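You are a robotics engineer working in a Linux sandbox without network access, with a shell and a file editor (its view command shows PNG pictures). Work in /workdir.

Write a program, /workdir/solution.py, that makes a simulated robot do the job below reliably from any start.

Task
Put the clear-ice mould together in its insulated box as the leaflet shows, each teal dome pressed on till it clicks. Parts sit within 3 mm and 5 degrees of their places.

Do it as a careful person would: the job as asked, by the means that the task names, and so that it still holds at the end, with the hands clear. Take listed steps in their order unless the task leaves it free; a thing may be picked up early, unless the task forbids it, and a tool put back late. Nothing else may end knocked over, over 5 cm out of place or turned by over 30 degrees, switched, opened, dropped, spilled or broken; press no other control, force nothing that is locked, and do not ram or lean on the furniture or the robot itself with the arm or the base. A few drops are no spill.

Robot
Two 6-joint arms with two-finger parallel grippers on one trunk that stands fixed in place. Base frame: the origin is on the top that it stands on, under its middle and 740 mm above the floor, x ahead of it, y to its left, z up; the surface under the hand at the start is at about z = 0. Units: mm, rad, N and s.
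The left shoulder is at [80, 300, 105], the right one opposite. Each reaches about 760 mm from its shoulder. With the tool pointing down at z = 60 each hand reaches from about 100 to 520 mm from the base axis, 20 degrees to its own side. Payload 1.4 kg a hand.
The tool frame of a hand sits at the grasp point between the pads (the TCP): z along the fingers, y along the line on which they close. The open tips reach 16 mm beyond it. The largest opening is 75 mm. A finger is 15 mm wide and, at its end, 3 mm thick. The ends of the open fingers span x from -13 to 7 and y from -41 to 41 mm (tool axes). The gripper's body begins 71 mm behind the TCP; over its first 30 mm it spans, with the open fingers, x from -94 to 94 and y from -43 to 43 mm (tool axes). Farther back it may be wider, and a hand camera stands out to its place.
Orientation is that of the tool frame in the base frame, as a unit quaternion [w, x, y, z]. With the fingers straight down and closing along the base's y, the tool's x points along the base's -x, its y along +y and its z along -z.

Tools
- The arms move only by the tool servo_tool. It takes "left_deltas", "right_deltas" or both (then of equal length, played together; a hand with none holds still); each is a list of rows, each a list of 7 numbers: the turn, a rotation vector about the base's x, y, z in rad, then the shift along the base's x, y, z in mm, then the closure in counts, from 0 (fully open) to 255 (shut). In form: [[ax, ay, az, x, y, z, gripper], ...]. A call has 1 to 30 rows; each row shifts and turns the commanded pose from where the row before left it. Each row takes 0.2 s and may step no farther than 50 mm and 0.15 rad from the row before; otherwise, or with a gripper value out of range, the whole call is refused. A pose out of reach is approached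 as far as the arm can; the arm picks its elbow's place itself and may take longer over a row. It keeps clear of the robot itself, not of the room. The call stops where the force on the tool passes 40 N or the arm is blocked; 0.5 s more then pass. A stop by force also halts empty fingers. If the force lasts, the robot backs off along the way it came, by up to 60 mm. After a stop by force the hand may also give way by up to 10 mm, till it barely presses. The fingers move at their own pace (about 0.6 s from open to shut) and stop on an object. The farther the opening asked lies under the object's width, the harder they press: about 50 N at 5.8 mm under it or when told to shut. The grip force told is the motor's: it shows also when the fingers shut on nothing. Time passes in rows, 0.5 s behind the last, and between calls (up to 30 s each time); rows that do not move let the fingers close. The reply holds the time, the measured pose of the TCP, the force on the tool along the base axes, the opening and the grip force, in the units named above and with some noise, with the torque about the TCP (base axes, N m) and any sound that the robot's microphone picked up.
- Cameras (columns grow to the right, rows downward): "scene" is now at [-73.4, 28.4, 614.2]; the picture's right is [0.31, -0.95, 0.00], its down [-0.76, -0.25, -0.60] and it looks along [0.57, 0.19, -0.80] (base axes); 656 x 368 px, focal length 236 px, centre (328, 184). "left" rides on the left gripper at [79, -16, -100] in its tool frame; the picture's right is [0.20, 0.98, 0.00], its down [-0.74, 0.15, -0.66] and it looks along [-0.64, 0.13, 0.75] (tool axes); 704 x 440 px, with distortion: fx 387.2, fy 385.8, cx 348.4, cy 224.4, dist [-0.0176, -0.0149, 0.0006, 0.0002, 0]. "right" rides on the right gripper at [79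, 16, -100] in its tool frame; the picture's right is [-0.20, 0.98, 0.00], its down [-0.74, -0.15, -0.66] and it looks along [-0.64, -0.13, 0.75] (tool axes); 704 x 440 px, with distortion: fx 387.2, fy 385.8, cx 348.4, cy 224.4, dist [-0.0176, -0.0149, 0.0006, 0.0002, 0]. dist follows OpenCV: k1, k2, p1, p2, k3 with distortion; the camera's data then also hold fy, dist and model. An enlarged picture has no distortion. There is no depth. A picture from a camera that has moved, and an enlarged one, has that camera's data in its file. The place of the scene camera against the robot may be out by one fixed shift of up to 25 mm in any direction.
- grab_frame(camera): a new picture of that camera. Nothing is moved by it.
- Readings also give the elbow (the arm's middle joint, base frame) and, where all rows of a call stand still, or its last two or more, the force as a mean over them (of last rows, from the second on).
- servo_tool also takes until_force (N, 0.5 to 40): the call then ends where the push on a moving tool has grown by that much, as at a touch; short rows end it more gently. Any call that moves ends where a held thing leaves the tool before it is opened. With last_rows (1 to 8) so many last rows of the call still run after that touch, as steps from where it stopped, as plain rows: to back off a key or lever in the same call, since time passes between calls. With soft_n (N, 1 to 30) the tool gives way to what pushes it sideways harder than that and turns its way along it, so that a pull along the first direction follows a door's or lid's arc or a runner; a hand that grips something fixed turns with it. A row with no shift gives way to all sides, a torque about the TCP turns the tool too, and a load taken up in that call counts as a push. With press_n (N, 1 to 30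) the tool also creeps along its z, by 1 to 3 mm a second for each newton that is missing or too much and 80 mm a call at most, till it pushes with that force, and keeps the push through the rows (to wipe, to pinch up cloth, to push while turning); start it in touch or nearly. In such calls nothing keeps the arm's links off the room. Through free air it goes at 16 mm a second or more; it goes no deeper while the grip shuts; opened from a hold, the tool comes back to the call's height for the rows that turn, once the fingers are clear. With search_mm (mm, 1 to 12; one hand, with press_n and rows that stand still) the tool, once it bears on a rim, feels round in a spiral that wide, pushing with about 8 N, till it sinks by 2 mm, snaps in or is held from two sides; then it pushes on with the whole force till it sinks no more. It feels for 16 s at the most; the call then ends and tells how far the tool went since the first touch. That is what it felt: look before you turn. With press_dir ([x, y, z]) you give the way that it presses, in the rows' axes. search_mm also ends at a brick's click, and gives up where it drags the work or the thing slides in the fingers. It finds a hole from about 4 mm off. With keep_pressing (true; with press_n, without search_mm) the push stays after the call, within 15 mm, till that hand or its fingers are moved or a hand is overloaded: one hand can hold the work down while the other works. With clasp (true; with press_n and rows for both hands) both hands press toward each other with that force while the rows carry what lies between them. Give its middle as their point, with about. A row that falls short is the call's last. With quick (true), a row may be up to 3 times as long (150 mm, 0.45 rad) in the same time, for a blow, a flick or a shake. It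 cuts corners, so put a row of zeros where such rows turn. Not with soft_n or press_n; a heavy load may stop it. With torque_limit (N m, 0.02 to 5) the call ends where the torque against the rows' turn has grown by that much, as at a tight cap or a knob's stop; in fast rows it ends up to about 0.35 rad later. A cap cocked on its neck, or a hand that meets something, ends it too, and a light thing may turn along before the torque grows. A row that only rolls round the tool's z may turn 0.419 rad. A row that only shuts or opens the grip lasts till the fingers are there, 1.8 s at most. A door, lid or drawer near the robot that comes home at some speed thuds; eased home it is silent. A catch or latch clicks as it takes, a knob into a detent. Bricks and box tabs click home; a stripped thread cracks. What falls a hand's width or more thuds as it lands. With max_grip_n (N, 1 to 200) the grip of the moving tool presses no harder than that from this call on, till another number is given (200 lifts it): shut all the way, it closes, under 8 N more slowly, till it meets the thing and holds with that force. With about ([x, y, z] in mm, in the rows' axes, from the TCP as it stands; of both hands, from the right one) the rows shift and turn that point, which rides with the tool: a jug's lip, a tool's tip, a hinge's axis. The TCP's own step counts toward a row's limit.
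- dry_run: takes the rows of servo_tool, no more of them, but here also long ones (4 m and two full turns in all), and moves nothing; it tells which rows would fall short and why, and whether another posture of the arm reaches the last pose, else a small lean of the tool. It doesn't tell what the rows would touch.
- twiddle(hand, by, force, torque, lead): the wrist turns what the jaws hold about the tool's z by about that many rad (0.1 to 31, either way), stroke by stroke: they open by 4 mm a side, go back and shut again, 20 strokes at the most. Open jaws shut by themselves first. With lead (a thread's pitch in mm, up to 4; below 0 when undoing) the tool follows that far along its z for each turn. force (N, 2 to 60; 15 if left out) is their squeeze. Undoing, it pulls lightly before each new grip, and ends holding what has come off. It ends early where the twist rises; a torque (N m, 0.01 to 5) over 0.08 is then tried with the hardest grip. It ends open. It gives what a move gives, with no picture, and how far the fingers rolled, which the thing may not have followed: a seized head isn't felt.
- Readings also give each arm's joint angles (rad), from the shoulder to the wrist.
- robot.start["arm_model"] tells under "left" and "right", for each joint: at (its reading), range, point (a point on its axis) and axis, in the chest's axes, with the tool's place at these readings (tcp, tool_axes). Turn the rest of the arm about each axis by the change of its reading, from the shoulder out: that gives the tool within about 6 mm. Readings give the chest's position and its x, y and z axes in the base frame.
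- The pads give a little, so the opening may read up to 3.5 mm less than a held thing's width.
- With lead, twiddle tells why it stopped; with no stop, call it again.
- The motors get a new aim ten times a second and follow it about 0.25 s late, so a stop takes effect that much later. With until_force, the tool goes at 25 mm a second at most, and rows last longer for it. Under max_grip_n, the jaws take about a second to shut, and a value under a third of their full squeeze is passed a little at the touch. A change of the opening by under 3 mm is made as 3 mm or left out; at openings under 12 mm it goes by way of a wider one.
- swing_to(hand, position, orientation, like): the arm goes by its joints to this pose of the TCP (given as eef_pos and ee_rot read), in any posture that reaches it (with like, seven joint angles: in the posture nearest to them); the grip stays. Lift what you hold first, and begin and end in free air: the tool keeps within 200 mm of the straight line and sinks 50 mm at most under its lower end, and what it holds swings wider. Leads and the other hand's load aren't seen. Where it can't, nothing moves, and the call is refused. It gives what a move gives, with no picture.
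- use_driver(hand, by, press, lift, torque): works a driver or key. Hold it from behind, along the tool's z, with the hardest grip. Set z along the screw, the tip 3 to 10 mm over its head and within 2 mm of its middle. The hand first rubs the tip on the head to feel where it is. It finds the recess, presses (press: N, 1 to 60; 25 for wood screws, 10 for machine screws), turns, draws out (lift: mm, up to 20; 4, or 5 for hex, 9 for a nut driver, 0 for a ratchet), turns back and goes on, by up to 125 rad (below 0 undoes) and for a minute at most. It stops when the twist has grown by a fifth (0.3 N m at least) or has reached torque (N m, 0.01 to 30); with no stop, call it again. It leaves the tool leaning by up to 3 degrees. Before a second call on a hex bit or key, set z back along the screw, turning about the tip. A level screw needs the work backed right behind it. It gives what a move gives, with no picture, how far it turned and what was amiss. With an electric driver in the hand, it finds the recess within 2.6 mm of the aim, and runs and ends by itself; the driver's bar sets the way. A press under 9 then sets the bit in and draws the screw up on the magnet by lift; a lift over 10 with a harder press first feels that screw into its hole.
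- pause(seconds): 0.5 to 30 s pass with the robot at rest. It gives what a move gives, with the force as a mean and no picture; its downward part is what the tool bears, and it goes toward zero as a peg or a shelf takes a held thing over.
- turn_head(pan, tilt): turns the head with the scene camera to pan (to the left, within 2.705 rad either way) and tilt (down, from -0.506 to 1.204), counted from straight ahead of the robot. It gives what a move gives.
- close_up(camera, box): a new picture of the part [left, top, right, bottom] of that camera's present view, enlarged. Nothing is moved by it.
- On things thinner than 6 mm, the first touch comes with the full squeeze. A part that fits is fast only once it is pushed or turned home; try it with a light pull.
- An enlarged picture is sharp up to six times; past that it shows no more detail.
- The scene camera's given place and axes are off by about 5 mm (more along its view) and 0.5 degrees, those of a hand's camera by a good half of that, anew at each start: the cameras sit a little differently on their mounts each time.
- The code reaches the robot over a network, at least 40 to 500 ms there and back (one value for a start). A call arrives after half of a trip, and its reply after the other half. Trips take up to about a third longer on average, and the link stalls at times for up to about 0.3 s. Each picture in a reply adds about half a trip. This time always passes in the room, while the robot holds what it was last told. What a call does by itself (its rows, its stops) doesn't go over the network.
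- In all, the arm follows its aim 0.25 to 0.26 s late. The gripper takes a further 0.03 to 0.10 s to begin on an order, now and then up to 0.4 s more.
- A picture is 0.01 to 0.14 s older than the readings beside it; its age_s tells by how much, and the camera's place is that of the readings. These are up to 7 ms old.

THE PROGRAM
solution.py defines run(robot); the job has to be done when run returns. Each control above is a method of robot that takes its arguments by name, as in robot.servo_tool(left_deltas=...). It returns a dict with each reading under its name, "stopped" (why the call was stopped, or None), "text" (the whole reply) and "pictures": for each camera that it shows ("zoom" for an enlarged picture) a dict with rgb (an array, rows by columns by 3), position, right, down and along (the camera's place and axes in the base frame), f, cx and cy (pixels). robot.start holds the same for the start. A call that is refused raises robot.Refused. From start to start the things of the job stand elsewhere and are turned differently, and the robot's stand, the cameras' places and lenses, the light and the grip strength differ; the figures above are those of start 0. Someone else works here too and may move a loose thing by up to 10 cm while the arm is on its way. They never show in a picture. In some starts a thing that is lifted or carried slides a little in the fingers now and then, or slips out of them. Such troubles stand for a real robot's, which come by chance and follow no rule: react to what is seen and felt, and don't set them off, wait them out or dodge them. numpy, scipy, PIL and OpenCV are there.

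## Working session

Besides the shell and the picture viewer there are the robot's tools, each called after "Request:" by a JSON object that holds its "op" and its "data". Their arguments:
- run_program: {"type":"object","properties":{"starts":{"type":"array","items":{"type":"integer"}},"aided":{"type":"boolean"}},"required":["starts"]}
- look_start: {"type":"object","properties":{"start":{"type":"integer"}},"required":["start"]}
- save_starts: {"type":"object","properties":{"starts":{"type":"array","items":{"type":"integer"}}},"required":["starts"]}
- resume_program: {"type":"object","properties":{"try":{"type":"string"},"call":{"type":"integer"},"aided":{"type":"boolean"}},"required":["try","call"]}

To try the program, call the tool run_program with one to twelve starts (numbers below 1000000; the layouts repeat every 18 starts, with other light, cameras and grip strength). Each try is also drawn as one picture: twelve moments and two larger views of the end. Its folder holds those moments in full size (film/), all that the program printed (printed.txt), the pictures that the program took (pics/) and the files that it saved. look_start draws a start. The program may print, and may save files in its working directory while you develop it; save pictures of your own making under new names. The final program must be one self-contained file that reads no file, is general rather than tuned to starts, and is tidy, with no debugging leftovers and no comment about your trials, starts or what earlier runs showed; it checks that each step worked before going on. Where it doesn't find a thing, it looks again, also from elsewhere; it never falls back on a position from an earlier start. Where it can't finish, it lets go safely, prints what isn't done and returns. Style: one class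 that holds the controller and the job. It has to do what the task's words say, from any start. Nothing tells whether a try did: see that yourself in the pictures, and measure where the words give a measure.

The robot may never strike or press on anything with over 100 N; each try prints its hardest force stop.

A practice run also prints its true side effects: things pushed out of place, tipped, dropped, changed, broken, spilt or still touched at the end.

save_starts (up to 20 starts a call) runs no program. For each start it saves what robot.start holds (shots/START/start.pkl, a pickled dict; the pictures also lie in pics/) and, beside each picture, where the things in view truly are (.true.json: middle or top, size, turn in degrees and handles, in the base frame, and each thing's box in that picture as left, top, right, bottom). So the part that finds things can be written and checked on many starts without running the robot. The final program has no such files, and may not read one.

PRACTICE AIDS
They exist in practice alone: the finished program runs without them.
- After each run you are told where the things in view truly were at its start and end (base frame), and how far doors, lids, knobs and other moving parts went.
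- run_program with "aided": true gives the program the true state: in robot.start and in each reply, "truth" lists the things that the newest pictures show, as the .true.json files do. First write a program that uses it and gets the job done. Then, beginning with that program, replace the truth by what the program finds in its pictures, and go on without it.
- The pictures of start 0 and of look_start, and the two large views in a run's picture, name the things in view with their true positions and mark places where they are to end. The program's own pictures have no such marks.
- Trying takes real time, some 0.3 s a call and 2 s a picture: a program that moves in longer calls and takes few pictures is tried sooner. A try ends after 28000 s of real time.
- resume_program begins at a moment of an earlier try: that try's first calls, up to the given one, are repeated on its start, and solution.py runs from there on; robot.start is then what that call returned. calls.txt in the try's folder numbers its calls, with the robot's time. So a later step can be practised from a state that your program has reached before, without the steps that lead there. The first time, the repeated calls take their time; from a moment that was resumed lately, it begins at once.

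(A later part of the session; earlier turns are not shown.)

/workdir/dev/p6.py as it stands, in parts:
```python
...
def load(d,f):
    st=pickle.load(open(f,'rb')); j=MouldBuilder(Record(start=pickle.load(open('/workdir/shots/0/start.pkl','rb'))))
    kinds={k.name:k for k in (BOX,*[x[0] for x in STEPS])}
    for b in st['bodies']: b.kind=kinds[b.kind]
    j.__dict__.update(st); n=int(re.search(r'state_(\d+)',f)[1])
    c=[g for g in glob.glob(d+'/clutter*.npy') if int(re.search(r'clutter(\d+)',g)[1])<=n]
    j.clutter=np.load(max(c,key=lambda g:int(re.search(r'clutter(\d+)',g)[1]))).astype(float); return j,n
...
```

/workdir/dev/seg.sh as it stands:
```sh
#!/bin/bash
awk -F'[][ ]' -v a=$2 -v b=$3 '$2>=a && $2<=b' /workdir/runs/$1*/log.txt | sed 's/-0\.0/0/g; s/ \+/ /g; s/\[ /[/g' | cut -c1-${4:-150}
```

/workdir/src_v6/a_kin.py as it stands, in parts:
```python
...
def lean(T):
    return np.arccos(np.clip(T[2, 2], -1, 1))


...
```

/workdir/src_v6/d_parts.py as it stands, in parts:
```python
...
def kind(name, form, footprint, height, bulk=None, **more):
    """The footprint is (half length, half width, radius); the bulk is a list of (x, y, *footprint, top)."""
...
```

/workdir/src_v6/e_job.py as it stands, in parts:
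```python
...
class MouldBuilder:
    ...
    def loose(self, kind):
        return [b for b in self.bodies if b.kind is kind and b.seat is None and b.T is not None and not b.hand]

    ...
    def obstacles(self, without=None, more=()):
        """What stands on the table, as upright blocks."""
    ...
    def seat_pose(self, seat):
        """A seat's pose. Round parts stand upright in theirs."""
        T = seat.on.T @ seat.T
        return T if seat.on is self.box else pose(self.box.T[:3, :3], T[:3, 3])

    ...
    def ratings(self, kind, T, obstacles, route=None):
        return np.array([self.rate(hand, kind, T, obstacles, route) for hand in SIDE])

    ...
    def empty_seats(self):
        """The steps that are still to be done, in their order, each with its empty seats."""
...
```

```bash
cd /workdir; dev/seg.sh 024_start83 444 620 200 | grep -v trial | grep -v "scene \(box\|deck\|cup\|dome\)" | cut -c1-170 | head -190; tail -5 runs/024_start83/printed.txt
```

```text
[444 857] FOUND (120.6 -154.9 24.9|-180.0 0.0 -180.0)
[444 857] PLAN vent right tilt 6 grip [0. -0. 19.] cost 12.8 (187.4 -221.2 8.1|-98.0 84.3 49.5) -> (317.3 108.1 17.7|180.0 68.0 45.0)
[444 857] NOTE detour
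[444 857] NOTE fallen
[445 857] o135 scene long baffle FAIL 0.00 0 of 0 
[445 857] o135 scene long baffle FAIL 0.00 0 of 2 
[446 896] move r 23 z 89.2 e [0.1 -0.7 0.5] eq [-8 -10 3 -1 2 3] F [1 0 1] gap 38.9 
[447 896] o136 right vent OK 0.95 65 of 74 u2 0.4 d [-0.2 -0.1 -0.3] [1.2 -0.9 -1. ] (188.6 -221.0 7.3|-96.9 84.1 50.8)
[448 898] move r 6 z 46.8 e [0.8 -0.5 0.9] eq [-2 -3 -3 2 -3 -1] F [0 -1 1] gap 38.9 
[449 898] o137 right vent OK 0.94 68 of 79 u2 0.1 d [-0.2 0.2 -1.3] [-0.4 0. -0.2] (188.7 -221.1 7.6|-97.2 82.8 50.7)
[450 901] move r 4 z 20.1 e [-2.4 -1.2 2. ] eq [0 -2 -7 21 -3 -1] F [2 0 8] gap 39.1 
[451 902] move r 1 z 20.2 e [-2.4 -0.4 0.4] eq [3 -1 0 10 -1 0] F [-1 -1 3] gap 39.1 
[452 903] move r 1 z 20.2 e [-2.4 -0.6 0.2] eq [0 0 0 10 1 1] F [0 0 2] gap 39.1 
[453 904] move r 1 z 20.2 e [-2.4 -0.6 0.3] eq [0 0 0 10 1 1] F [-1 -1 1] gap 39.1 
[454 906] move r 1 z 20.2 e [-2.4 -0.5 0.3] eq [2 0 0 10 1 1] F [-1 -1 2] gap 39.1 
[455 910] grip 0 gap 16.8 dz -0.2
[455 910] TAKE_HOLD True
[456 912] move r 4 (193.5 -221.3 26.3|-104.3 82.1 43.7) e [-0.1 -0.3 0.5] eq [-2 -5 1 2 0 -1] F [-1 0 -2] gap 16.8 
[457 913] move r 4 (193.0 -226.5 78.1|-105.9 82.1 42.4) e [1.1 -1.2 0.5] eq [-7 -2 -2 -1 -2 9] F [1 0 -1] gap 16.8 
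[458 919] move r 20 (317.8 106.9 48.7|-179.1 66.6 45.6) e [-0.3 0.7 -1.6] eq [2 5 -1 -2 -2 1] F [0 0 1] gap 16.8 
[459 919] o138 right box FAIL 0.00 0 of 6 
[459 919] o138 right long baffle FAIL 0.00 0 of 0 
[459 919] o138 right long baffle FAIL 0.00 0 of 0 
[459 919] o138 right vent held OK 0.88 45 of 59 u2 4.8 d [-0.2 -1.2 0. ] [-1.7 0.2 4.2] (314.8 103.5 48.6|-179.3 67.8 45.6)
[460 922] move r 5 (317.8 108.8 30.0|-179.5 66.7 45.4) e [-0.5 -1. -0.1] eq [1 -1 1 3 -2 0] F [-1 0 1] gap 16.8 
[461 923] move r 1 (318.5 110.6 30.9|-179.1 66.3 45.8) e [1.1 0.2 0.5] eq [-2 -1 0 -2 2 0] F [1 0 1] gap 16.8 
[462 924] move r 1 (318.1 109.4 30.8|-179.3 66.5 45.7) e [-0.3 -0.6 0.1] eq [-1 -1 0 2 1 0] F [0 -1 0] gap 16.8 
[463 925] move r 1 (318.7 110.5 31.0|-179.1 66.2 45.8) e [0.4 0.6 -0. ] eq [0 1 0 -3 0 0] F [0 -1 0] gap 16.8 
[464 926] move r 1 (318.5 109.9 31.0|-179.2 66.3 45.7) e [0.1 -0.1 0.1] eq [0 -1 1 -1 0 0] F [1 0 0] gap 16.8 
[465 926] o139 right box FAIL 0.00 0 of 4 
[465 926] o139 right long baffle FAIL 0.00 0 of 0 
[465 926] o139 right long baffle FAIL 0.00 0 of 0 
[465 926] o139 right vent held OK 0.90 47 of 59 u2 0.0 d [-0. -0. -0.] [-0.1 -0. 0.1] (318.4 109.9 31.0|-179.2 66.4 45.7)
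[466 929] move r 5 (317.4 107.8 17.7|179.6 68.0 44.6) e [0.3 0.1 1.7] eq [0 -4 -1 1 -2 0] F [-1 -2 2] gap 16.8 
[467 930] move r 1 (317.2 108.0 18.3|-180.0 68.0 45.0) e [-0.3 0. 0.6] eq [0 -2 1 0 1 0] F [-1 -1 0] gap 16.8 
[467 930] LOWER True
[467 930] PUT True
[468 932] move r 1 z 22.6 e [0.9 -0.2 0.2] eq [-2 0 -1 -1 0 0] F [0 0 0] gap 16.8 
[469 933] grip 32 gap 31.9 dz 0.0
[470 935] move r 3 z 45.3 e [1.2 0.7 -1. ] eq [-1 5 -4 -2 -1 3] F [0 0 -2] gap 31.9 
[471 936] move r 4 z 91.4 e [0.4 1.6 -0.2] eq [1 6 -8 1 1 3] F [0 0 -1] gap 31.9 
[471 936] LET_GO None
[472 943] move r 25 z 200.6 e [-1. 0.3 1. ] eq [-9 -3 -2 4 9 9] F [0 0 1] gap 31.9 
[475 943] FOUND (321.7 107.1 7.7|-103.7 87.7 120.2)
[475 943] PLAN vent left tilt 4 grip [0. 0. 19.] cost 10.3 (321.7 107.1 7.7|-103.7 87.7 120.2) -> (284.9 161.3 3.3|0.0 64.0 45.0)
[475 943] NOTE detour
[475 943] NOTE fallen
[476 943] o142 scene long baffle FAIL 0.00 0 of 0 
[476 943] o142 scene long baffle FAIL 0.00 0 of 2 
[478 984] move l 35 z 88.0 e [1. 0.3 -0.3] eq [3 3 -3 1 -1 -3] F [0 1 0] gap 39.6 
[479 984] o143 left vent OK 0.96 67 of 73 u2 1.7 d [0.2 -0.4 -0.5] [1.9 -0.9 2.2] (319.8 106.5 6.2|-93.2 87.3 130.6)
[480 987] move l 6 z 44.6 e [-0.2 -1.1 -0.5] eq [-2 8 -8 6 -2 5] F [1 -1 1] gap 39.6 
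[481 987] o144 left vent OK 0.93 68 of 76 u2 0.2 d [0.2 0.2 -0.3] [-0.2 0.9 0.9] (319.8 105.3 6.3|-96.8 87.0 126.7)
[482 989] move l 4 z 18.6 e [-1.2 1.2 1.4] eq [0 -2 -3 12 -1 4] F [-1 1 4] gap 39.4 
[483 990] move l 1 z 18.8 e [-0.3 1.1 0.2] eq [2 0 -1 5 -2 2] F [-1 1 1] gap 39.4 
[484 992] move l 1 z 18.9 e [1.5 -1.4 0.2] eq [2 -1 -1 -8 -2 1] F [0 0 0] gap 39.6 
[485 993] move l 1 z 19.2 e [-0. 0.3 0.1] eq [1 -1 0 1 -1 -1] F [1 0 0] gap 39.6 
[486 997] grip 0 gap 16.6 dz 0.3
[486 997] TAKE_HOLD True
[487 998] move l 4 (319.8 105.4 24.8|-97.5 86.8 126.4) e [0.5 -0.4 0.2] eq [0 4 -6 5 0 0] F [0 1 0] gap 16.6 
[488 1000] move l 4 (319.1 104.2 78.3|-97.3 87.0 126.6) e [-0.2 0.5 1.8] eq [0 -3 -3 6 0 0] F [0 0 0] gap 16.6 
[490 1010] move l 35 (284.5 153.8 34.9|-6.7 63.5 38.8) e [0.1 -1.2 0.7] eq [-3 -1 -1 0 0 4] F [-1 1 0] gap 16.6 
[491 1010] o145 left box OK 1.00 38 of 38 u2 1.1 d [-0. 0.1 -0.1] [-1.1 -0.4 0.2] (460.6 51.1 0.5|0.0 0.1 90.1)
[491 1010] o145 left long baffle FAIL 0.00 0 of 0 
[491 1010] o145 left long baffle FAIL 0.00 0 of 0 
[491 1010] o145 left vent held OK 0.79 42 of 60 u2 0.7 d [-0.2 -0.6 0. ] [-0.8 0. -1.4] (282.9 153.6 35.0|-6.5 62.8 39.1)
[492 1012] move l 6 (289.5 158.4 15.0|-6.2 63.3 39.3) e [0.5 -0.2 0.1] eq [2 1 -1 -2 -3 -3] F [0 0 0] gap 16.6 
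[493 1014] move l 1 (288.5 159.1 14.7|-5.7 63.4 39.9) e [-0.2 0.3 -0.1] eq [-2 0 0 1 3 2] F [0 0 0] gap 16.6 
[494 1015] move l 1 (288.4 158.7 14.8|-5.8 63.4 39.8) e [-0.5 -0.5 0.1] eq [-3 0 0 1 1 0] F [0 1 -1] gap 16.6 
[495 1015] o146 left box OK 0.89 17 of 19 u2 0.2 d [-0. 0. -0.] [-0.3 -0.2 0.3] (460.6 51.1 0.5|0.0 0.1 90.1)
[495 1015] o146 left long baffle FAIL 0.00 0 of 0 
[495 1015] o146 left long baffle FAIL 0.00 0 of 0 
[495 1015] o146 left vent held OK 0.91 51 of 60 u2 0.2 d [-0.2 0. 0. ] [-0.2 0. -0.1] (288.1 158.9 14.8|-5.8 63.5 39.9)
[496 1017] move l 1 (288.0 158.6 14.9|-5.8 63.4 39.8) e [-0.5 -0.2 0. ] eq [-2 0 0 2 1 0] F [1 0 0] gap 16.6 
[497 1017] o147 left box OK 0.94 17 of 18 u2 0.4 d [-0. 0. -0.] [-0.2 0. 0.1] (460.6 51.1 0.5|0.0 0.1 90.1)
[497 1017] o147 left long baffle FAIL 0.00 0 of 0 
[497 1017] o147 left long baffle FAIL 0.00 0 of 0 
[497 1017] o147 left vent held OK 0.91 52 of 59 u2 0.1 d [-0.1 0. 0. ] [0. 0. 0.] (288.0 158.8 14.9|-5.9 63.4 39.8)
[498 1019] move l 1 (288.0 158.8 14.9|-5.9 63.4 39.8) e [-0.4 0.2 0. ] eq [0 0 0 2 -1 0] F [0 0 0] gap 16.6 
[499 1020] move l 1 (288.0 158.7 14.9|-5.9 63.4 39.8) e [-0.4 0.1 -0.1] eq [0 0 0 2 -1 0] F [0 -1 0] gap 16.6 
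[500 1021] move l 1 (288.1 158.6 15.1|-5.9 63.4 39.8) e [-0.3 0. 0.1] eq [0 0 -1 2 -1 0] F [0 0 0] gap 16.6 
[501 1021] o148 left box OK 0.94 17 of 18 u2 0.2 d [-0. 0. -0.] [-0.1 -0. 0.1] (460.6 51.1 0.5|0.0 0.1 90.1)
[501 1021] o148 left long baffle FAIL 0.00 0 of 0 
[501 1021] o148 left long baffle FAIL 0.00 0 of 0 
[501 1021] o148 left vent held OK 0.92 49 of 59 u2 0.2 d [-0. -0.1 0. ] [-0.1 0. -0.1] (288.0 158.6 15.1|-5.8 63.4 39.9)
[502 1024] move l 4 (284.5 161.3 3.4|0.0 64.0 45.2) e [0.1 -0. 0.3] eq [1 -3 2 -2 -1 0] F [-1 1 0] gap 16.6 
[503 1025] move l 1 (285.9 160.4 3.4|-0.6 64.0 44.5) e [1.1 -0.2 0.1] eq [2 0 0 -4 0 2] F [0 0 0] gap 16.6 
[503 1025] LOWER True
[503 1025] PUT True
[504 1026] move l 1 z 23.2 e [0. 0.1 -0. ] eq [0 0 0 0 0 2] F [0 -1 0] gap 16.6 
[505 1028] grip 32 gap 31.7 dz 0.0
[506 1030] move l 4 z 46.8 e [-0.3 -0.9 0.1] eq [-3 -2 2 -2 -1 4] F [0 1 0] gap 31.7 
[507 1031] move l 4 z 93.7 e [0.2 -0.1 1.9] eq [2 -5 -3 2 -3 -5] F [0 0 -1] gap 31.7 
[507 1031] LET_GO None
[508 1037] move l 22 z 194.4 e [-1.4 -0.9 2. ] eq [6 -7 -4 6 -4 -2] F [1 1 1] gap 31.7 
[511 1037] FOUND (290.0 162.3 7.7|-90.7 86.2 -43.8)
[511 1037] PLAN vent left tilt 4 grip [0. 0. 19.] cost 10.9 (290.0 162.3 7.7|-90.7 86.2 -43.8) -> (152.7 16.0 17.7|-180.0 68.0 -180.0)
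[511 1037] NOTE detour
[511 1037] NOTE fallen
[512 1037] o151 scene long baffle FAIL 0.00 0 of 0 
[512 1037] o151 scene long baffle FAIL 0.00 0 of 2 
[513 1073] move l 16 z 89.3 e [-0. -1.1 0.7] eq [0 1 -3 1 -6 -2] F [0 -1 0] gap 39.6 
[514 1073] o152 left vent OK 0.95 65 of 73 u2 1.4 d [0.1 0.2 -2.5] [1.6 1.1 -1.4] (288.5 162.0 6.4|-92.0 83.7 -45.3)
[515 1076] move l 6 z 45.8 e [-0.7 1.4 0.9] eq [2 -7 3 4 3 4] F [1 -1 1] gap 39.6 
[516 1076] o153 left vent OK 0.96 70 of 77 u2 0.1 d [0.2 -0.1 -0.1] [-0.2 1. 0.5] (288.1 163.0 6.5|-91.2 83.5 -44.6)
[517 1079] move l 4 z 19.1 e [-2.3 0.1 1.6] eq [-4 -1 -7 19 3 1] F [0 1 5] gap 39.6 
[518 1080] move l 1 z 19.6 e [-1.3 0.5 0.4] eq [0 0 -2 8 1 -1] F [-2 1 3] gap 39.6 
[519 1081] move l 1 z 19.0 e [-1. 0.4 1.1] eq [0 -5 1 5 0 -1] F [-2 1 3] gap 39.6 
[520 1082] move l 1 z 19.5 e [-1.3 0.4 0.5] eq [0 -2 -1 7 0 -1] F [1 0 1] gap 39.6 
[521 1084] move l 1 z 19.5 e [-1.4 0.4 -0.1] eq [0 0 0 6 0 -1] F [0 -1 1] gap 39.6 
[522 1088] grip 0 gap 16.8 dz 0.3
[522 1088] TAKE_HOLD True
[523 1090] move l 4 (292.8 162.1 26.1|-86.2 82.9 -39.7) e [1.2 -0.4 1.6] eq [0 -2 -5 1 0 -1] F [-1 0 -1] gap 16.8 
[524 1092] move l 4 (287.8 164.4 77.3|-85.7 82.7 -39.1) e [-0.2 -0.3 1.1] eq [-1 -9 4 -4 1 4] F [0 0 0] gap 16.8 
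[525 1096] move l 13 (160.0 13.9 48.4|-174.5 69.6 -174.6) e [0.4 -0.3 0.2] eq [-1 -1 -1 -1 3 2] F [-1 2 0] gap 16.8 
[526 1096] o154 left box FAIL 0.00 0 of 0 
[526 1096] o154 left long baffle FAIL 0.00 0 of 0 
[526 1096] o154 left long baffle FAIL 0.00 0 of 0 
[526 1096] o154 left vent held OK 0.92 46 of 56 u2 1.7 d [0.1 -1.3 0. ] [-1.4 0.3 -1.6] (158.9 14.2 50.2|-174.2 70.9 -174.4)
[527 1099] move l 6 (154.3 14.4 28.2|-174.8 69.9 -175.4) e [0.1 0.6 0.3] eq [-3 -7 5 -4 8 1] F [0 1 1] gap 16.8 
[528 1100] move l 1 (155.1 12.2 27.9|-173.2 70.0 -173.7) e [1.2 -1.1 -0.2] eq [2 0 0 -6 -2 1] F [1 -2 0] gap 16.8 
[529 1101] move l 1 (154.8 12.6 28.4|-173.5 69.8 -174.0) e [0.3 -0.6 0.1] eq [1 0 -1 -1 -2 1] F [1 -1 0] gap 16.8 
[530 1102] move l 1 (154.3 13.4 28.6|-174.1 69.6 -174.5) e [0.2 0.3 -0.1] eq [2 0 1 0 -1 1] F [0 -2 0] gap 16.8 
[531 1102] o155 left box FAIL 0.00 0 of 0 
[531 1102] o155 left long baffle FAIL 0.00 0 of 0 
[531 1102] o155 left long baffle FAIL 0.00 0 of 0 
[531 1102] o155 left vent held OK 0.93 45 of 53 u2 0.1 d [-0. 0.1 -0. ] [-0.2 0. -0.1] (154.3 13.5 28.8|-174.1 69.5 -174.5)
[532 1105] move l 4 (152.7 16.0 18.5|-179.3 68.3 -179.3) e [0.1 -0. 0.4] eq [0 -2 0 0 0 0] F [-1 0 0] gap 16.8 
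[533 1106] move l 1 (153.3 14.6 18.5|-179.4 68.3 -179.5) e [0.2 -1.3 0.8] eq [-2 -1 -4 0 1 2] F [0 1 1] gap 16.8 
[533 1106] LOWER True
[533 1106] PUT True
[534 1107] move l 1 z 21.9 e [0.3 0. 0.4] eq [1 -1 0 0 -1 0] F [0 0 1] gap 16.8 
[535 1108] grip 32 gap 31.7 dz 0.1
[536 1110] move l 3 z 45.7 e [-0.1 -0.8 0.4] eq [-1 -4 3 -6 -1 1] F [0 1 -1] gap 31.7 
[537 1112] move l 4 z 91.1 e [-0.9 -0.3 0.4] eq [-3 -7 6 -6 -1 3] F [-1 0 -1] gap 31.7 
[537 1112] LET_GO None
[538 1117] move l 20 z 192.7 e [1.3 -0.2 0.5] eq [-4 -1 -1 -2 -2 3] F [2 1 1] gap 31.7 
[541 1117] FOUND (151.3 14.7 6.9|87.8 85.6 86.7)
[541 1117] PLAN vent left tilt 36 grip [0. 0. 15.] cost 10.8 (120.6 -155.0 24.9|-180.0 0.0 -180.0) -> (284.5 160.9 17.7|-180.0 68.0 -135.0)
[541 1117] NOTE detour
[541 1117] NOTE fallen
[542 1117] o158 scene long baffle FAIL 0.00 0 of 0 
[542 1117] o158 scene long baffle FAIL 0.00 0 of 2 
[544 1158] move l 32 z 87.8 e [-1.1 -1.9 1.8] eq [-4 -3 1 -9 1 2] F [-1 2 0] gap 39.8 
[545 1158] o159 left vent OK 0.93 67 of 80 u2 0.6 d [0.1 0. 0. ] [1.3 -2.1 -0.3] (119.4 -156.7 25.0|-180.0 0.0 -180.0)
[546 1160] move l 6 z 45.4 e [0.9 1.4 -0.1] eq [2 -2 2 4 0 -5] F [1 0 0] gap 39.8 
[547 1160] o160 left vent OK 0.91 69 of 82 u2 0.2 d [0. 0. 0.] [1. 0.7 -0.1] (118.4 -156.0 25.0|-180.0 0.0 -180.0)
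[548 1163] move l 4 z 19.6 e [0.3 0.3 0.6] eq [1 0 -4 6 -2 -1] F [1 0 1] gap 39.8 
[549 1167] grip 0 gap 16.8 dz -1.0
[549 1167] TAKE_HOLD True
[550 1169] move l 4 (118.6 -158.1 41.1|-179.8 -0.1 -179.8) e [1. -1.3 -0.8] eq [1 5 -4 -2 0 -1] F [0 -1 -1] gap 16.8 
[551 1172] move l 4 (128.6 -137.1 91.1|-179.8 -0.1 -179.5) e [0.5 0.7 0.6] eq [1 -5 6 -4 1 5] F [0 0 -1] gap 16.8 
[552 1176] move l 16 (279.9 155.2 46.9|116.9 29.6 148.2) e [-1.8 1.2 0.2] eq [0 -5 2 8 -7 1] F [0 0 0] gap 16.8 
[553 1176] o161 left box FAIL 0.00 0 of 0 
[553 1176] o161 left long baffle FAIL 0.00 0 of 0 
[553 1176] o161 left long baffle FAIL 0.00 0 of 0 
[553 1176] o161 left vent held OK 0.97 40 of 43 u2 1.0 d [0.8 0.5 0. ] [-0.3 -0.1 -1.2] (279.3 154.2 47.5|118.0 29.3 148.7)
[554 1179] move l 6 (285.5 156.9 27.6|117.0 29.6 148.2) e [-0.8 -0.4 -0.6] eq [2 1 -4 6 -12 -3] F [-2 0 0] gap 16.8 
[555 1180] move l 1 (286.0 157.1 28.2|116.8 29.7 148.0) e [-0.2 -0.2 -0.2] eq [0 0 0 0 -3 1] F [0 1 -1] gap 16.8 
[556 1180] o162 left box FAIL 0.00 0 of 0 
[556 1180] o162 left long baffle FAIL 0.00 0 of 0 
[556 1180] o162 left long baffle FAIL 0.00 0 of 0 
[556 1180] o162 left vent held OK 0.95 38 of 43 u2 0.0 d [0.1 0.1 -0. ] [-0. -0. 0.] (286.0 157.1 28.2|116.9 29.7 148.1)
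[557 1182] move l 4 (284.3 159.9 19.3|115.8 27.7 147.6) e [-0.3 -0.8 0.7] eq [-2 -6 1 -1 -2 0] F [0 1 0] gap 16.8 
[558 1184] move l 1 (283.6 161.0 16.3|115.3 26.8 147.4) e [-0.4 0.1 -0.8] eq [-2 5 -1 1 0 0] F [-1 0 2] gap 16.8 
[559 1185] move l 1 (283.7 161.2 17.2|115.5 27.7 147.4) e [-1. -0.1 -0.1] eq [-1 -8 7 -6 -5 -3] F [0 -1 0] gap 16.8 
[559 1185] LOWER True
[559 1185] PUT True
[560 1186] move l 1 z 21.0 e [0.1 0.4 -0.2] eq [1 1 0 1 0 -2] F [0 0 -1] gap 16.8 
[561 1188] grip 32 gap 31.7 dz -0.1
[562 1190] move l 4 z 44.5 e [1.6 0.4 0.4] eq [5 -1 0 -5 3 -2] F [1 0 -1] gap 31.7 
[563 1192] move l 4 z 89.6 e [0.4 0.1 1.3] eq [-1 -5 1 -1 5 0] F [0 0 0] gap 31.7 
[563 1192] LET_GO None
[565 1200] move l 34 z 192.4 e [-0.7 -0.5 0.4] eq [-1 -6 3 -1 3 0] F [1 0 1] gap 31.7 
[568 1200] FOUND (288.7 150.4 7.7|99.9 89.7 145.1)
[568 1200] PLAN vent left tilt 3 grip [0. -0. 19.] cost 10.7 (288.7 150.4 7.7|99.9 89.7 145.1) -> (325.1 5.5 17.7|180.0 68.0 -45.0)
[568 1200] NOTE detour
[568 1200] NOTE fallen
[569 1200] o165 scene long baffle FAIL 0.00 0 of 0 
[569 1200] o165 scene long baffle FAIL 0.00 0 of 2 
[571 1241] move l 34 z 88.2 e [1.3 -0.1 -0.5] eq [3 3 -1 -4 0 0] F [0 0 1] gap 39.6 
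[572 1241] o166 left vent OK 0.94 64 of 75 u2 0.9 d [-0.4 0.9 0.4] [0.9 1. -1.5] (287.2 150.1 7.0|145.3 88.9 -169.1)
[573 1244] move l 6 z 46.5 e [-1.1 -0.4 0.7] eq [-1 -3 -1 4 -4 4] F [0 0 2] gap 39.6 
[574 1244] o167 left vent OK 0.94 69 of 79 u2 0.3 d [0. 0.2 0.3] [-0.8 0.1 -0.8] (286.5 149.6 7.8|140.3 88.6 -174.1)
[575 1247] move l 4 z 18.9 e [1. 0.3 0.5] eq [3 2 -4 2 1 3] F [0 -1 1] gap 39.6 
[576 1250] grip 0 gap 16.8 dz -0.9
[576 1250] TAKE_HOLD True
[577 1252] move l 4 (286.9 148.6 25.6|134.7 88.6 -179.9) e [0.7 0. 0.8] eq [2 2 -5 4 0 1] F [0 0 -1] gap 16.8 
[578 1254] move l 4 (287.2 147.6 78.2|145.0 88.8 -169.8) e [1.4 -0.2 1.4] eq [3 -1 -4 1 0 -4] F [1 1 -1] gap 16.8 
[579 1259] move l 19 (324.8 6.7 51.1|179.6 65.8 -45.3) e [-0.5 -0.2 0.9] eq [-1 -5 3 -2 -1 0] F [0 2 0] gap 16.8 
Stopped: no hand can bring a vent to its place.
Not in place: 2 x vent
calls 600 robot s 1285.0 real s 2682 MB 274
```

View /workdir/runs/024_start83/film.png

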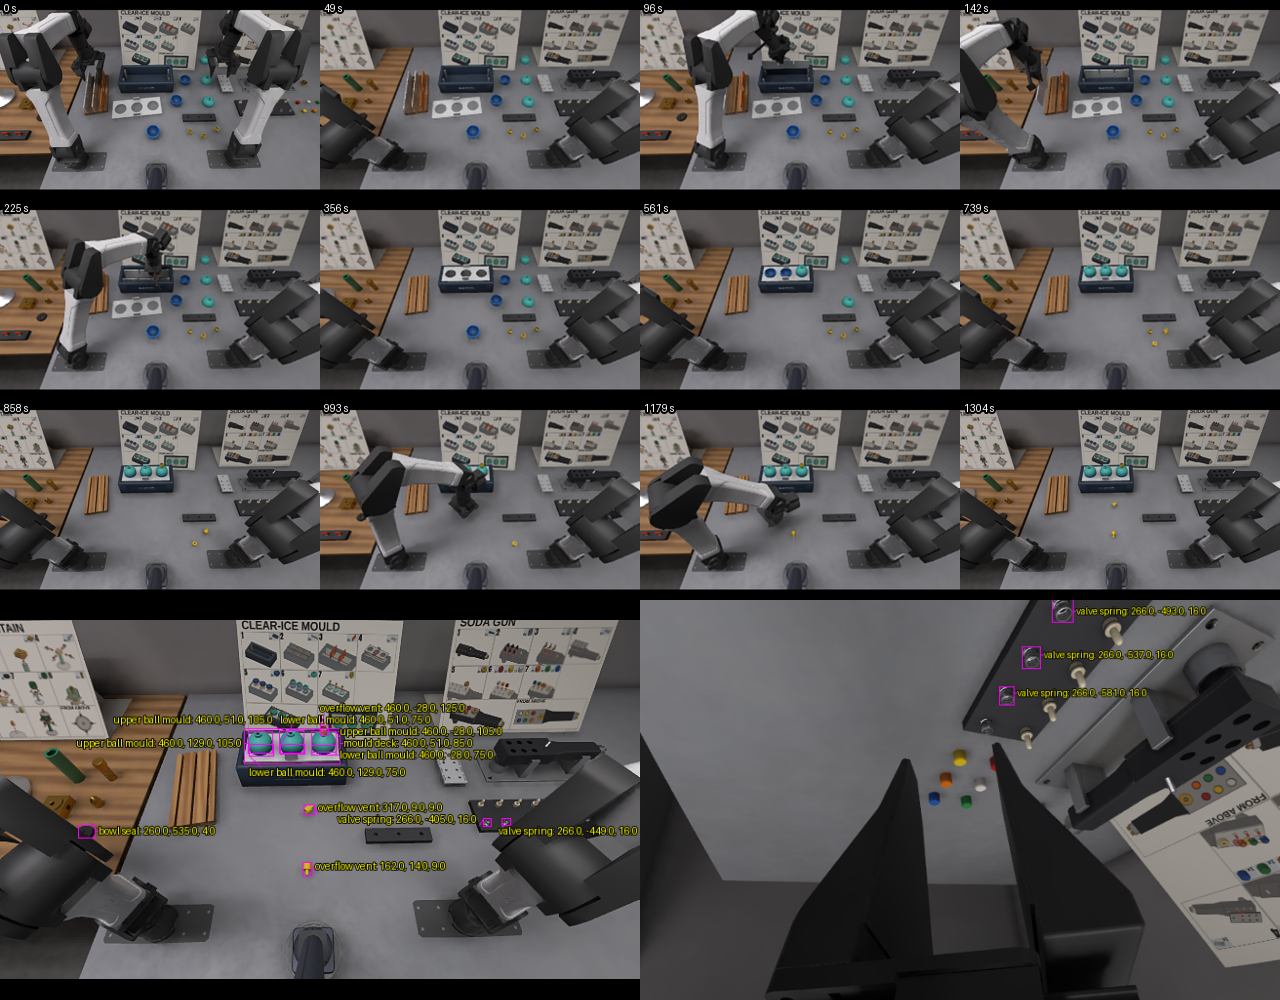

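```bash
cd /workdir/dev; dev=1; ./seg.sh 024_start83 589 620 200 | grep -v "scene \(box\|deck\|cup\|dome\)" | grep -v "trial 0.[0-5]" | cut -c1-170 | head -40; cat > t20.py <<'E'
from p6 import *
d=glob.glob('/workdir/runs/%s'%sys.argv[1])[0]
for n in sys.argv[2:]:
    j,n=load(d,d+'/state_%s.pkl'%n); kind,seats=j.empty_seats()[0]
    print('state',n,'setbacks',[(h,t[:3,3]) for h,t in j.setbacks],'cleared',np.array(j.cleared)[:,:2].round().tolist())
    poses=[j.seat_pose(s) for s in seats]
    put=[j.ratings(kind,T,j.obstacles(),kind.route) for T in poses]
    ang=np.r_[np.arange(-120,121,3),np.arange(123,240,3)]
    for T,p in zip(poses,put):
        print(' seat',T[:3,3]); 
        for h in (0,1): print('   ',h,{int(a):round(float(c),1) for a,c in zip(ang,p[h].min(0)) if np.isfinite(c)})
    for b in j.loose(kind):
        t=j.ratings(kind,b.T,j.obstacles(b))
        print(' part',b.T[:3,3],'axis',b.T[:3,2],'lean',np.degrees(lean(b.T)))
        for h in (0,1): print('   ',h,{int(a):round(float(c),1) for a,c in zip(ang,t[h].min(0)) if np.isfinite(c)})
E
python3 t20.py 024_start83 475 600
```

```text
[589 1272] move l 1 (324.9 5.2 17.2|179.7 67.8 -45.4) e [-0. -0.1 -0.5] eq [1 -2 6 -8 -3 -1] F [-1 1 0] gap 16.8 
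[589 1272] LOWER True
[589 1272] PUT True
[590 1274] move l 1 z 21.5 e [0.7 0.1 0.9] eq [1 1 -6 6 2 0] F [1 -2 0] gap 16.8 
[591 1275] grip 32 gap 31.7 dz -0.1
[592 1277] move l 3 z 45.7 e [-0.1 -0.1 0.9] eq [0 -4 2 -2 0 0] F [0 0 -2] gap 31.7 
[593 1279] move l 4 z 91.9 e [1.1 -1.4 1.4] eq [0 2 -7 0 0 0] F [0 1 -1] gap 31.7 
[593 1279] LET_GO None
[594 1285] move l 26 z 193.5 e [-1.5 -1. 1.4] eq [2 -8 0 4 2 2] F [1 0 1] gap 31.7 
[600 1285] o174 scene vent trial 0.60 hits 43 of 75 (709.6 -464.1 5.6|10.9 81.3 -125.8)
state 475 setbacks [('left', array([ 149.  , -186.35,   26.73]))] cleared [[313.0, 18.0], [305.0, 96.0], [297.0, 173.0], [465.0, -151.0], [332.0, -95.0], [170.0, 16.0], [473.0, -272.0], [637.0, -296.0], [328.0, -255.0], [178.0, -257.0], [172.0, -142.0], [189.0, -221.0]]
 seat [460.58 129.38 112.52]
    0 {-63: 3.0, -60: 2.5, -57: 2.2, -54: 1.9, -51: 1.7, -48: 1.5, -45: 1.4, -42: 1.2, -39: 1.2, -36: 1.1, -33: 1.1, -30: 1.2, -27: 1.4, -24: 1.7, -21: 2.0, -18: 2.6, -15: 3.3, 15: 2.2, 18: 0.9, 21: 0.4, 24: 0.3, 27: 0.3, 30: 0.4, 33: 0.4, 36: 0.6, 39: 0.7, 42: 0.9, 45: 1.0, 48: 1.2, 51: 1.3, 54: 1.5, 57: 1.6, 60: 1.8, 63: 1.9}
    1 {45: 1.2, 48: 1.2, 51: 1.3, 54: 1.5, 57: 1.6, 60: 1.8, 63: 1.9}
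 seat [460.68  51.3  112.62]
    0 {-63: 3.3, -60: 2.7, -57: 2.3, -54: 2.1, -51: 1.9, -48: 1.7, -45: 1.6, -42: 1.4, -39: 1.3, -36: 1.3, -33: 1.3, -30: 1.5, -27: 1.7, -24: 2.1, -21: 2.7, 21: 1.8, 24: 0.6, 27: 0.4, 30: 0.4, 33: 0.4, 36: 0.6, 39: 0.7, 42: 0.9, 45: 1.0, 48: 1.2, 51: 1.3, 54: 1.5, 57: 1.6, 60: 1.8, 63: 1.9}
    1 {-63: 4.5, -60: 3.7, -57: 3.2, -54: 2.8, -51: 2.5, -48: 2.3, -45: 2.3, -42: 2.7, -39: 3.9, 33: 2.0, 36: 0.7, 39: 0.7, 42: 0.9, 45: 1.0, 48: 1.2, 51: 1.3, 54: 1.5, 57: 1.6, 60: 1.8, 63: 1.9}
 part [ 120.61 -154.91   24.94] axis [ 0. -0. -1.] lean 179.97491445017388
    0 {138: 13.2, 141: 11.3, 144: 10.8, 147: 9.9, 150: 8.7, 153: 7.8, 156: 6.6, 159: 5.5, 186: 7.1, 189: 6.8, 192: 6.8, 195: 6.4, 198: 4.1, 201: 3.0, 204: 2.4, 207: 2.3, 210: 2.3, 213: 2.4, 216: 2.5, 219: 2.6, 222: 2.8, 225: 2.9, 228: 4.0}
    1 {138: 13.1, 141: 11.0, 144: 9.8, 147: 8.6, 150: 8.3, 153: 3.0, 156: 2.7, 159: 2.4, 162: 3.0, 165: 2.7, 168: 2.1, 171: 1.8, 174: 1.7, 177: 1.8, 180: 1.9, 183: 2.0, 186: 2.3, 189: 2.9, 192: 3.9, 195: 5.3, 198: 5.6, 201: 5.6, 204: 5.5, 207: 5.5, 210: 5.9, 213: 6.9, 216: 8.8, 219: 9.4, 222: 9.7}
 part [321.68 107.15   7.66] axis [-0.72 -0.69 -0.01] lean 90.53936519266709
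    0 {-84: 2.8, -81: 2.9, 72: 3.2, 75: 2.9, 78: 2.7, 81: 2.4, 84: 2.2, 87: 2.0, 90: 2.0, 93: 2.3, 96: 2.6, 99: 2.8, 102: 3.2}
    1 {-81: 2.9}
state 600 setbacks [('left', array([ 149.  , -186.35,   26.73]))] cleared [[313.0, 18.0], [305.0, 96.0], [297.0, 173.0], [465.0, -151.0], [332.0, -95.0], [170.0, 16.0], [473.0, -272.0], [637.0, -296.0], [328.0, -255.0], [178.0, -257.0], [172.0, -142.0], [189.0, -221.0], [320.0, 105.0], [288.0, 163.0], [118.0, -156.0], [287.0, 150.0]]
 seat [460.42 129.33 112.56]
    0 {-63: 3.0, -60: 2.5, -57: 2.2, -54: 1.9, -51: 1.7, -48: 1.5, -45: 1.4, -42: 1.2, -39: 1.2, -36: 1.1, -33: 1.1, -30: 1.2, -27: 1.4, -24: 1.7, -21: 2.0, -18: 2.6, -15: 3.2, 15: 2.2, 18: 0.9, 21: 0.4, 24: 0.3, 27: 0.3, 30: 0.4, 33: 0.4, 36: 0.6, 39: 0.7, 42: 0.9, 45: 1.0, 48: 1.2, 51: 1.3, 54: 1.5, 57: 1.6, 60: 1.8, 63: 1.9}
    1 {45: 1.2, 48: 1.2, 51: 1.3, 54: 1.5, 57: 1.6, 60: 1.8, 63: 1.9}
 seat [460.54  51.25 112.66]
    0 {-63: 3.3, -60: 2.7, -57: 2.3, -54: 2.1, -51: 1.9, -48: 1.7, -45: 1.6, -42: 1.4, -39: 1.3, -36: 1.3, -33: 1.3, -30: 1.5, -27: 1.7, -24: 2.1, -21: 2.6, -18: 3.6, 21: 1.8, 24: 0.6, 27: 0.4, 30: 0.4, 33: 0.4, 36: 0.6, 39: 0.7, 42: 0.9, 45: 1.0, 48: 1.2, 51: 1.3, 54: 1.5, 57: 1.6, 60: 1.8, 63: 1.9}
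    1 {-63: 4.5, -60: 3.7, -57: 3.2, -54: 2.8, -51: 2.5, -48: 2.3, -45: 2.3, -42: 2.8, -39: 3.9, 33: 2.0, 36: 0.7, 39: 0.7, 42: 0.9, 45: 1.0, 48: 1.2, 51: 1.3, 54: 1.5, 57: 1.6, 60: 1.8, 63: 1.9}
 part [151.24  14.68   6.93] axis [ 1.   -0.02  0.  ] lean 89.83148740661484
    0 {}
    1 {}
```

```bash
cd /workdir; diff <(grep -A4 "^def on_table" src_v5/e_job.py) <(grep -A4 "^def on_table" src/e_job.py); grep -n "on_table" src/*.py; ls runs | tr '\n' ' '; for r in 018 019 020 021; do dev/sum.sh $r 2>/dev/null | grep -E "==|vent.*fallen" | grep -B1 fallen | cut -c1-120; done
```

```text
2c2,3
<     return np.array([.002, .002, turn * (not body.kind.round or lean(body.T) > .3), across, across, .3])
---
>     slanted = np.sin(lean(body.T)) > .3
>     return np.array([.002 + .35 * turn * slanted] * 2 + [turn * (slanted or not body.kind.round), across, across, .3 + slanted])
5d5
< class MouldBuilder:
src/e_job.py:30:def on_table(body, across, turn):
src/e_job.py:210:                self.loosen(body, on_table(body, *body.kind.sought) / 2, level(body.T))
src/e_job.py:287:        self.reset(body, T, on_table(body, *body.kind.sought), level(T) @ shift(body.kind.middle * (T[:3, 2] - Z)))
src/e_job.py:564:            self.loosen(part, on_table(part, 3, .06 if kind.round else .015), level(part.T))
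002_start0 003_start9 004_start5 004_start9 005_start9 006_start9 007_start9 008_start9 009_start5 009_start9 010_start0 010_start9 011_start0 011_start12 011_start3 011_start9 012_start12 013_start0 013_start1 013_start11 013_start12 013_start13 013_start15 013_start17 013_start2 013_start4 013_start6 013_start7 013_start9 014_start7 015_start7 016_start10 016_start14 016_start16 016_start2 016_start3 016_start5 016_start8 016_start9 017_start9 018_start0 018_start10 018_start13 018_start14 018_start16 018_start17 018_start2 018_start4 018_start6 018_start7 018_start8 018_start9 019_start19 019_start20 019_start21 019_start23 019_start25 019_start26 019_start27 019_start29 019_start30 019_start33 019_start43 019_start45 020_start0 021_start36 021_start40 021_start42 021_start44 021_start46 021_start49 021_start50 021_start51 021_start52 021_start53 021_start61 021_start63 022_start0 022_start1 022_start10 022_start11 022_start2 022_start3 022_start4 022_start5 022_start6 022_start8 023_start0 023_start1 023_start10 023_start11 023_start13 023_start14 023_start2 023_start3 023_start4 023_start5 023_start6 023_start8 024_start72 024_start73 024_start74 024_start75 024_start77 024_start79 024_start80 024_start81 024_start83 024_start84 024_start85 024_start89 == 018_start6
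487 vent r30: fallen (0 -0.5 0.1|0.2) end@532 910s
== 019_start25
449 vent l36: detour fallen
476 vent l27: fallen (-0.1 -0.2 0|0.4) end@504 993s
--
== 019_start27
526 vent r33: detour fallen
559 vent l30: fallen (-0.1 -0.3 0|0.1) end@588 985s
--
== 019_start45
572 vent r36: detour fallen
605 vent r30: fallen (0.1 0.1 -0.1|0.3) end@655 1151s
== 021_start40
518 vent l33: fallen (0.2 0 -0.1|0.4) end@549 878s
--
== 021_start51
463 vent r27: fallen (-0.3 -0.1 0|0.7)
--
== 021_start61
438 vent l45: detour fallen
470 vent l33: fallen (-0.2 -0.2 -0.1|0.3) end@499 1071s
== 021_start63
485 vent r30: detour fallen
517 vent l27: fallen nopick
526 vent l30: fallen nopick
533 vent l9: fallen LOWER-F@550 LOWER-F@564 LOWER-F@599
637 vent l45: fallen (-0.1 -0.2 0|0.3) end@668 1267s
```

```bash
cd /workdir; cat src/a_kin.py | sed -n 1,200p
```

```text
"""Puts the clear-ice mould together: long baffles, short baffles, deck, cups, domes and vents.

Every part is found in the pictures, and its edges are fitted to a model of its shape. One Kalman filter holds
the places of the parts together with the errors of the arms and the cameras. Units: mm, rad and N.
"""
import time
from contextlib import suppress
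from functools import cache
from itertools import cycle, permutations
from types import SimpleNamespace as Record

import cv2
import numpy as np
from scipy import ndimage
from scipy.spatial import ConvexHull
from scipy.spatial.transform import Rotation

X, Y, Z = np.eye(3)


# ---------------------------------------------------------------- poses

def rot(vector):
    vector = np.asarray(vector, float)
    angle, K = norm(vector)[..., None, None] / np.pi, np.cross(np.eye(3), vector[..., None, :])
    return np.eye(3) + np.sinc(angle) * K + np.sinc(angle / 2) ** 2 / 2 * K @ K


def spin(axis, angle):
    return rot(np.multiply.outer(angle, axis))


def rotvec(T):
    return Rotation.from_matrix(T[:3, :3]).as_rotvec()


def pose(R=np.eye(3), p=(0, 0, 0)):
    T = np.zeros(np.broadcast_shapes(np.shape(R)[:-2], np.shape(p)[:-1]) + (4, 4))
    T[..., :3, :3], T[..., :3, 3], T[..., 3, 3] = R, p, 1
    return T


def shift(p):
    return pose(p=p)


def twist(x):
    return pose(rot(x[:3]), x[3:])


def inv(T):
    return np.linalg.inv(T)


def apply(T, points):
    return np.asarray(points, float) @ np.swapaxes(T[..., :3, :3], -1, -2) + (T[..., None, :3, 3] if T.ndim > 2 else T[:3, 3])


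def adjoint(T):
    R = T[:3, :3]
    return np.block([[R, np.zeros((3, 3))], [np.cross(T[:3, 3], R.T).T, R]])


def norm(v):
    return np.linalg.norm(v, axis=-1)


def unit(v):
    return np.asarray(v, float) / np.maximum(norm(v), 1e-9)[..., None]


def ortho(M):
    u, _, vt = np.linalg.svd(M)
    return u @ vt


def smooth(s):
    s = np.clip(s, 0, 1)
    return s * s * (3 - 2 * s)


def heading(T):
    return np.arctan2(T[1, 0], T[0, 0])


def lean(T):
    return np.arccos(np.clip(T[2, 2], -1, 1))


# ---------------------------------------------------------------- the arms

DOWN = np.diag([-1., 1, -1])
SIDE = {'left': 1, 'right': -1}
JOINT_ZERO = np.array([0, 0, 1, 1, 1, 0]) * np.pi / 2
JOINT_SIGN = {'left': np.array([-1, 1, 1, 1, 1, 1]), 'right': np.array([1, 1, 1, 1, -1, -1])}
JOINT_AXES = np.array([Z, Y, Y, Y, X, Z])
LINKS = np.array([[20, 0, 105], [0, 0, 264], [245, 0, 60], [0, 0, -74], [0, 0, 0], [-44, 0, -166.3]])
PAD = np.array([0, 0, 11.])                                     # where the pads take hold, in the tool's frame
STIFFNESS = np.array([80e3, 80e3, 80e3, 10e3, 10e3, 10e3])      # N mm / rad
FRICTION = np.array([5.5, 6, 14, 12, 11, 9]) / 1000             # rad that a joint trails its command,
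LOAD_FRICTION = np.array([0, 1.7, 0, 0, 0, 0]) / 1000           # and more for each N m that it bears
DROOP = np.array([0, -3, -3, 0, 0, 0]) / 1000


def other_hand(hand):
    return 'left' if hand == 'right' else 'right'


def camera_mount(hand):
    k = SIDE[hand]
    return pose(ortho([[.2026 * k, -.7384, -.6432], [.9793, .153 * k, .1328 * k], [0, -.6568, .7541]]), (78.7, -16.3 * k, -100))


def shoulder(hand):
    return np.array([60., 300 * SIDE[hand], 0])


def forward(hand, q):
    """The tool's pose, and a point on each joint's axis and that axis, for one posture or many."""
    R, p, points, axes = np.eye(3), shoulder(hand) + np.zeros(q.shape[:-1] + (1,)), [], []
    for j in range(6):
        R = R @ spin(JOINT_AXES[j], q[..., j])
        points.append(p)
        axes.append(R @ JOINT_AXES[j])
        p = p + R @ LINKS[j]
    return pose(R @ DOWN, p), np.stack(points, -2), np.stack(axes, -2)


def inverse(hand, T):
    """The joint angles for one tool pose or many; the elbow is straight where it is out of reach."""
    R = T[..., :3, :3] @ DOWN
    wrist = T[..., :3, 3] - R @ LINKS[5] - shoulder(hand)
    pan = np.arctan2(wrist[..., 1], wrist[..., 0])
    M = spin(Z, -pan) @ R
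    pitch = np.arctan2(M[..., 0, 2], M[..., 2, 2])
    out = norm(wrist[..., :2]) - LINKS[3, 2] * np.sin(pitch) - LINKS[0, 0]
    up = wrist[..., 2] - LINKS[3, 2] * np.cos(pitch) - LINKS[0, 2]
    upper, fore = norm(LINKS[1:3])
    bend = np.arccos(np.clip((out ** 2 + up ** 2 - upper ** 2 - fore ** 2) / (2 * upper * fore), -1, 1))
    lift = np.arctan2(out, up) - np.arctan2(fore * np.sin(bend), upper + fore * np.cos(bend))
    elbow = bend - np.arctan2(LINKS[2, 0], LINKS[2, 2])
    return np.stack([pan, lift, elbow, pitch - lift - elbow, -np.arcsin(np.clip(M[..., 1, 2], -1, 1)),
                     np.arctan2(M[..., 1, 0], M[..., 1, 1])], -1)


def tool_turn(azimuth, tilt):
    """Fingers down, then tilted to point toward the azimuth; they close along a level line."""
    return spin(Z, azimuth) @ spin(Y, -np.asarray(tilt)) @ DOWN


def gravity_load(T, points, axes):
    """The torque of the arm's weight on each joint, in N m."""
    centres = np.concatenate([(points[..., 1:3, :] + points[..., 2:4, :]) / 2, points[..., 4:5, :], apply(T, [(0, 0, -110)])], -2)
    weights = np.triu(np.ones((6, 4)), -1) * [12, 10, 5, 9] / 1000
    levers = weights @ centres - weights.sum(1)[:, None] * points
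    return (np.cross(levers, -Z) * axes).sum(-1)


def wrist_reach(hand, q):
    return ((forward(hand, q)[1][..., 4, :] - shoulder(hand)) * (spin(Z, q[..., 0]) @ X)).sum(-1)


def raised(hand, q, height):
    """The posture with the tool raised by the shoulder joint alone."""
    return q - np.multiply.outer(height / norm(forward(hand, q)[0][..., :2, 3] - forward(hand, q)[1][..., 1, :2]), np.eye(6)[1])


def yielding(hand, q, force):
    """How far the joints' command has to lie beyond the posture for the pads to push with this force."""
    T, points, axes = forward(hand, q)
    return np.cross(axes, apply(T, [PAD]) - points) @ force / STIFFNESS


def hardest_press(hand, q):
    """The downward force from which on the command would lie so far off that the arm counts as blocked."""
    give = forward(hand, q + yielding(hand, q, -20 * Z))[0][..., :3, 3] - forward(hand, q)[0][..., :3, 3]
    return 20 * 130 / norm(give)


def hand_spheres(hand, gap):
    """The gripper as spheres: centre in the tool's frame, radius, and the clearance that it would like."""
    edges = [(5.7, 0, 16), (5.7, 2.6, 16), (-5.5, 0, 15.6), (-5.5, 2.6, 15.6), (5.8, 5, 2), (-18, 0, 1.4), (-18, 4, 1.4),
             (5.9, 0, -11.6), (5.9, 7.5, -11.6), (-30, 8, -16), (6.2, 12, -24), (6, 0, -30), (6, 18, -38), (-47, 0, -39), (-47, 20, -39)]
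    fingers = [(x, k * (gap / 2 + y), z, .5, 2.5) for x, y, z in edges for k in (-1, 1)]
    roots = [(x, k * (gap / 2 + 18), -63, 17, 8) for x in (-6, -36, -66) for k in (-1, 1)]
    body = [(x, y, -96, 30, 12) for x in (-15, -70) for y in (-20, 20)] + [(-44, 0, -130, 42, 12), (-44, 0, -170, 46, 12)]
    camera = [(x, y * SIDE[hand], z, 10, 12) for x, z in ((90, -94), (101, -106), (68, -112), (38, -100)) for y in (-33, -16, 1)]
    return np.array(fingers + roots + body + camera)


def link_spheres(points):
    """The centres of spheres of 42 mm along the upper arm (the first four), the forearm and the wrist."""
    return np.stack([points[..., j, :] * (1 - t) + points[..., j + 1, :] * t for j in (1, 2) for t in (.25, .5, .75, 1)]
                    + [points[..., 4, :]], -2)
```

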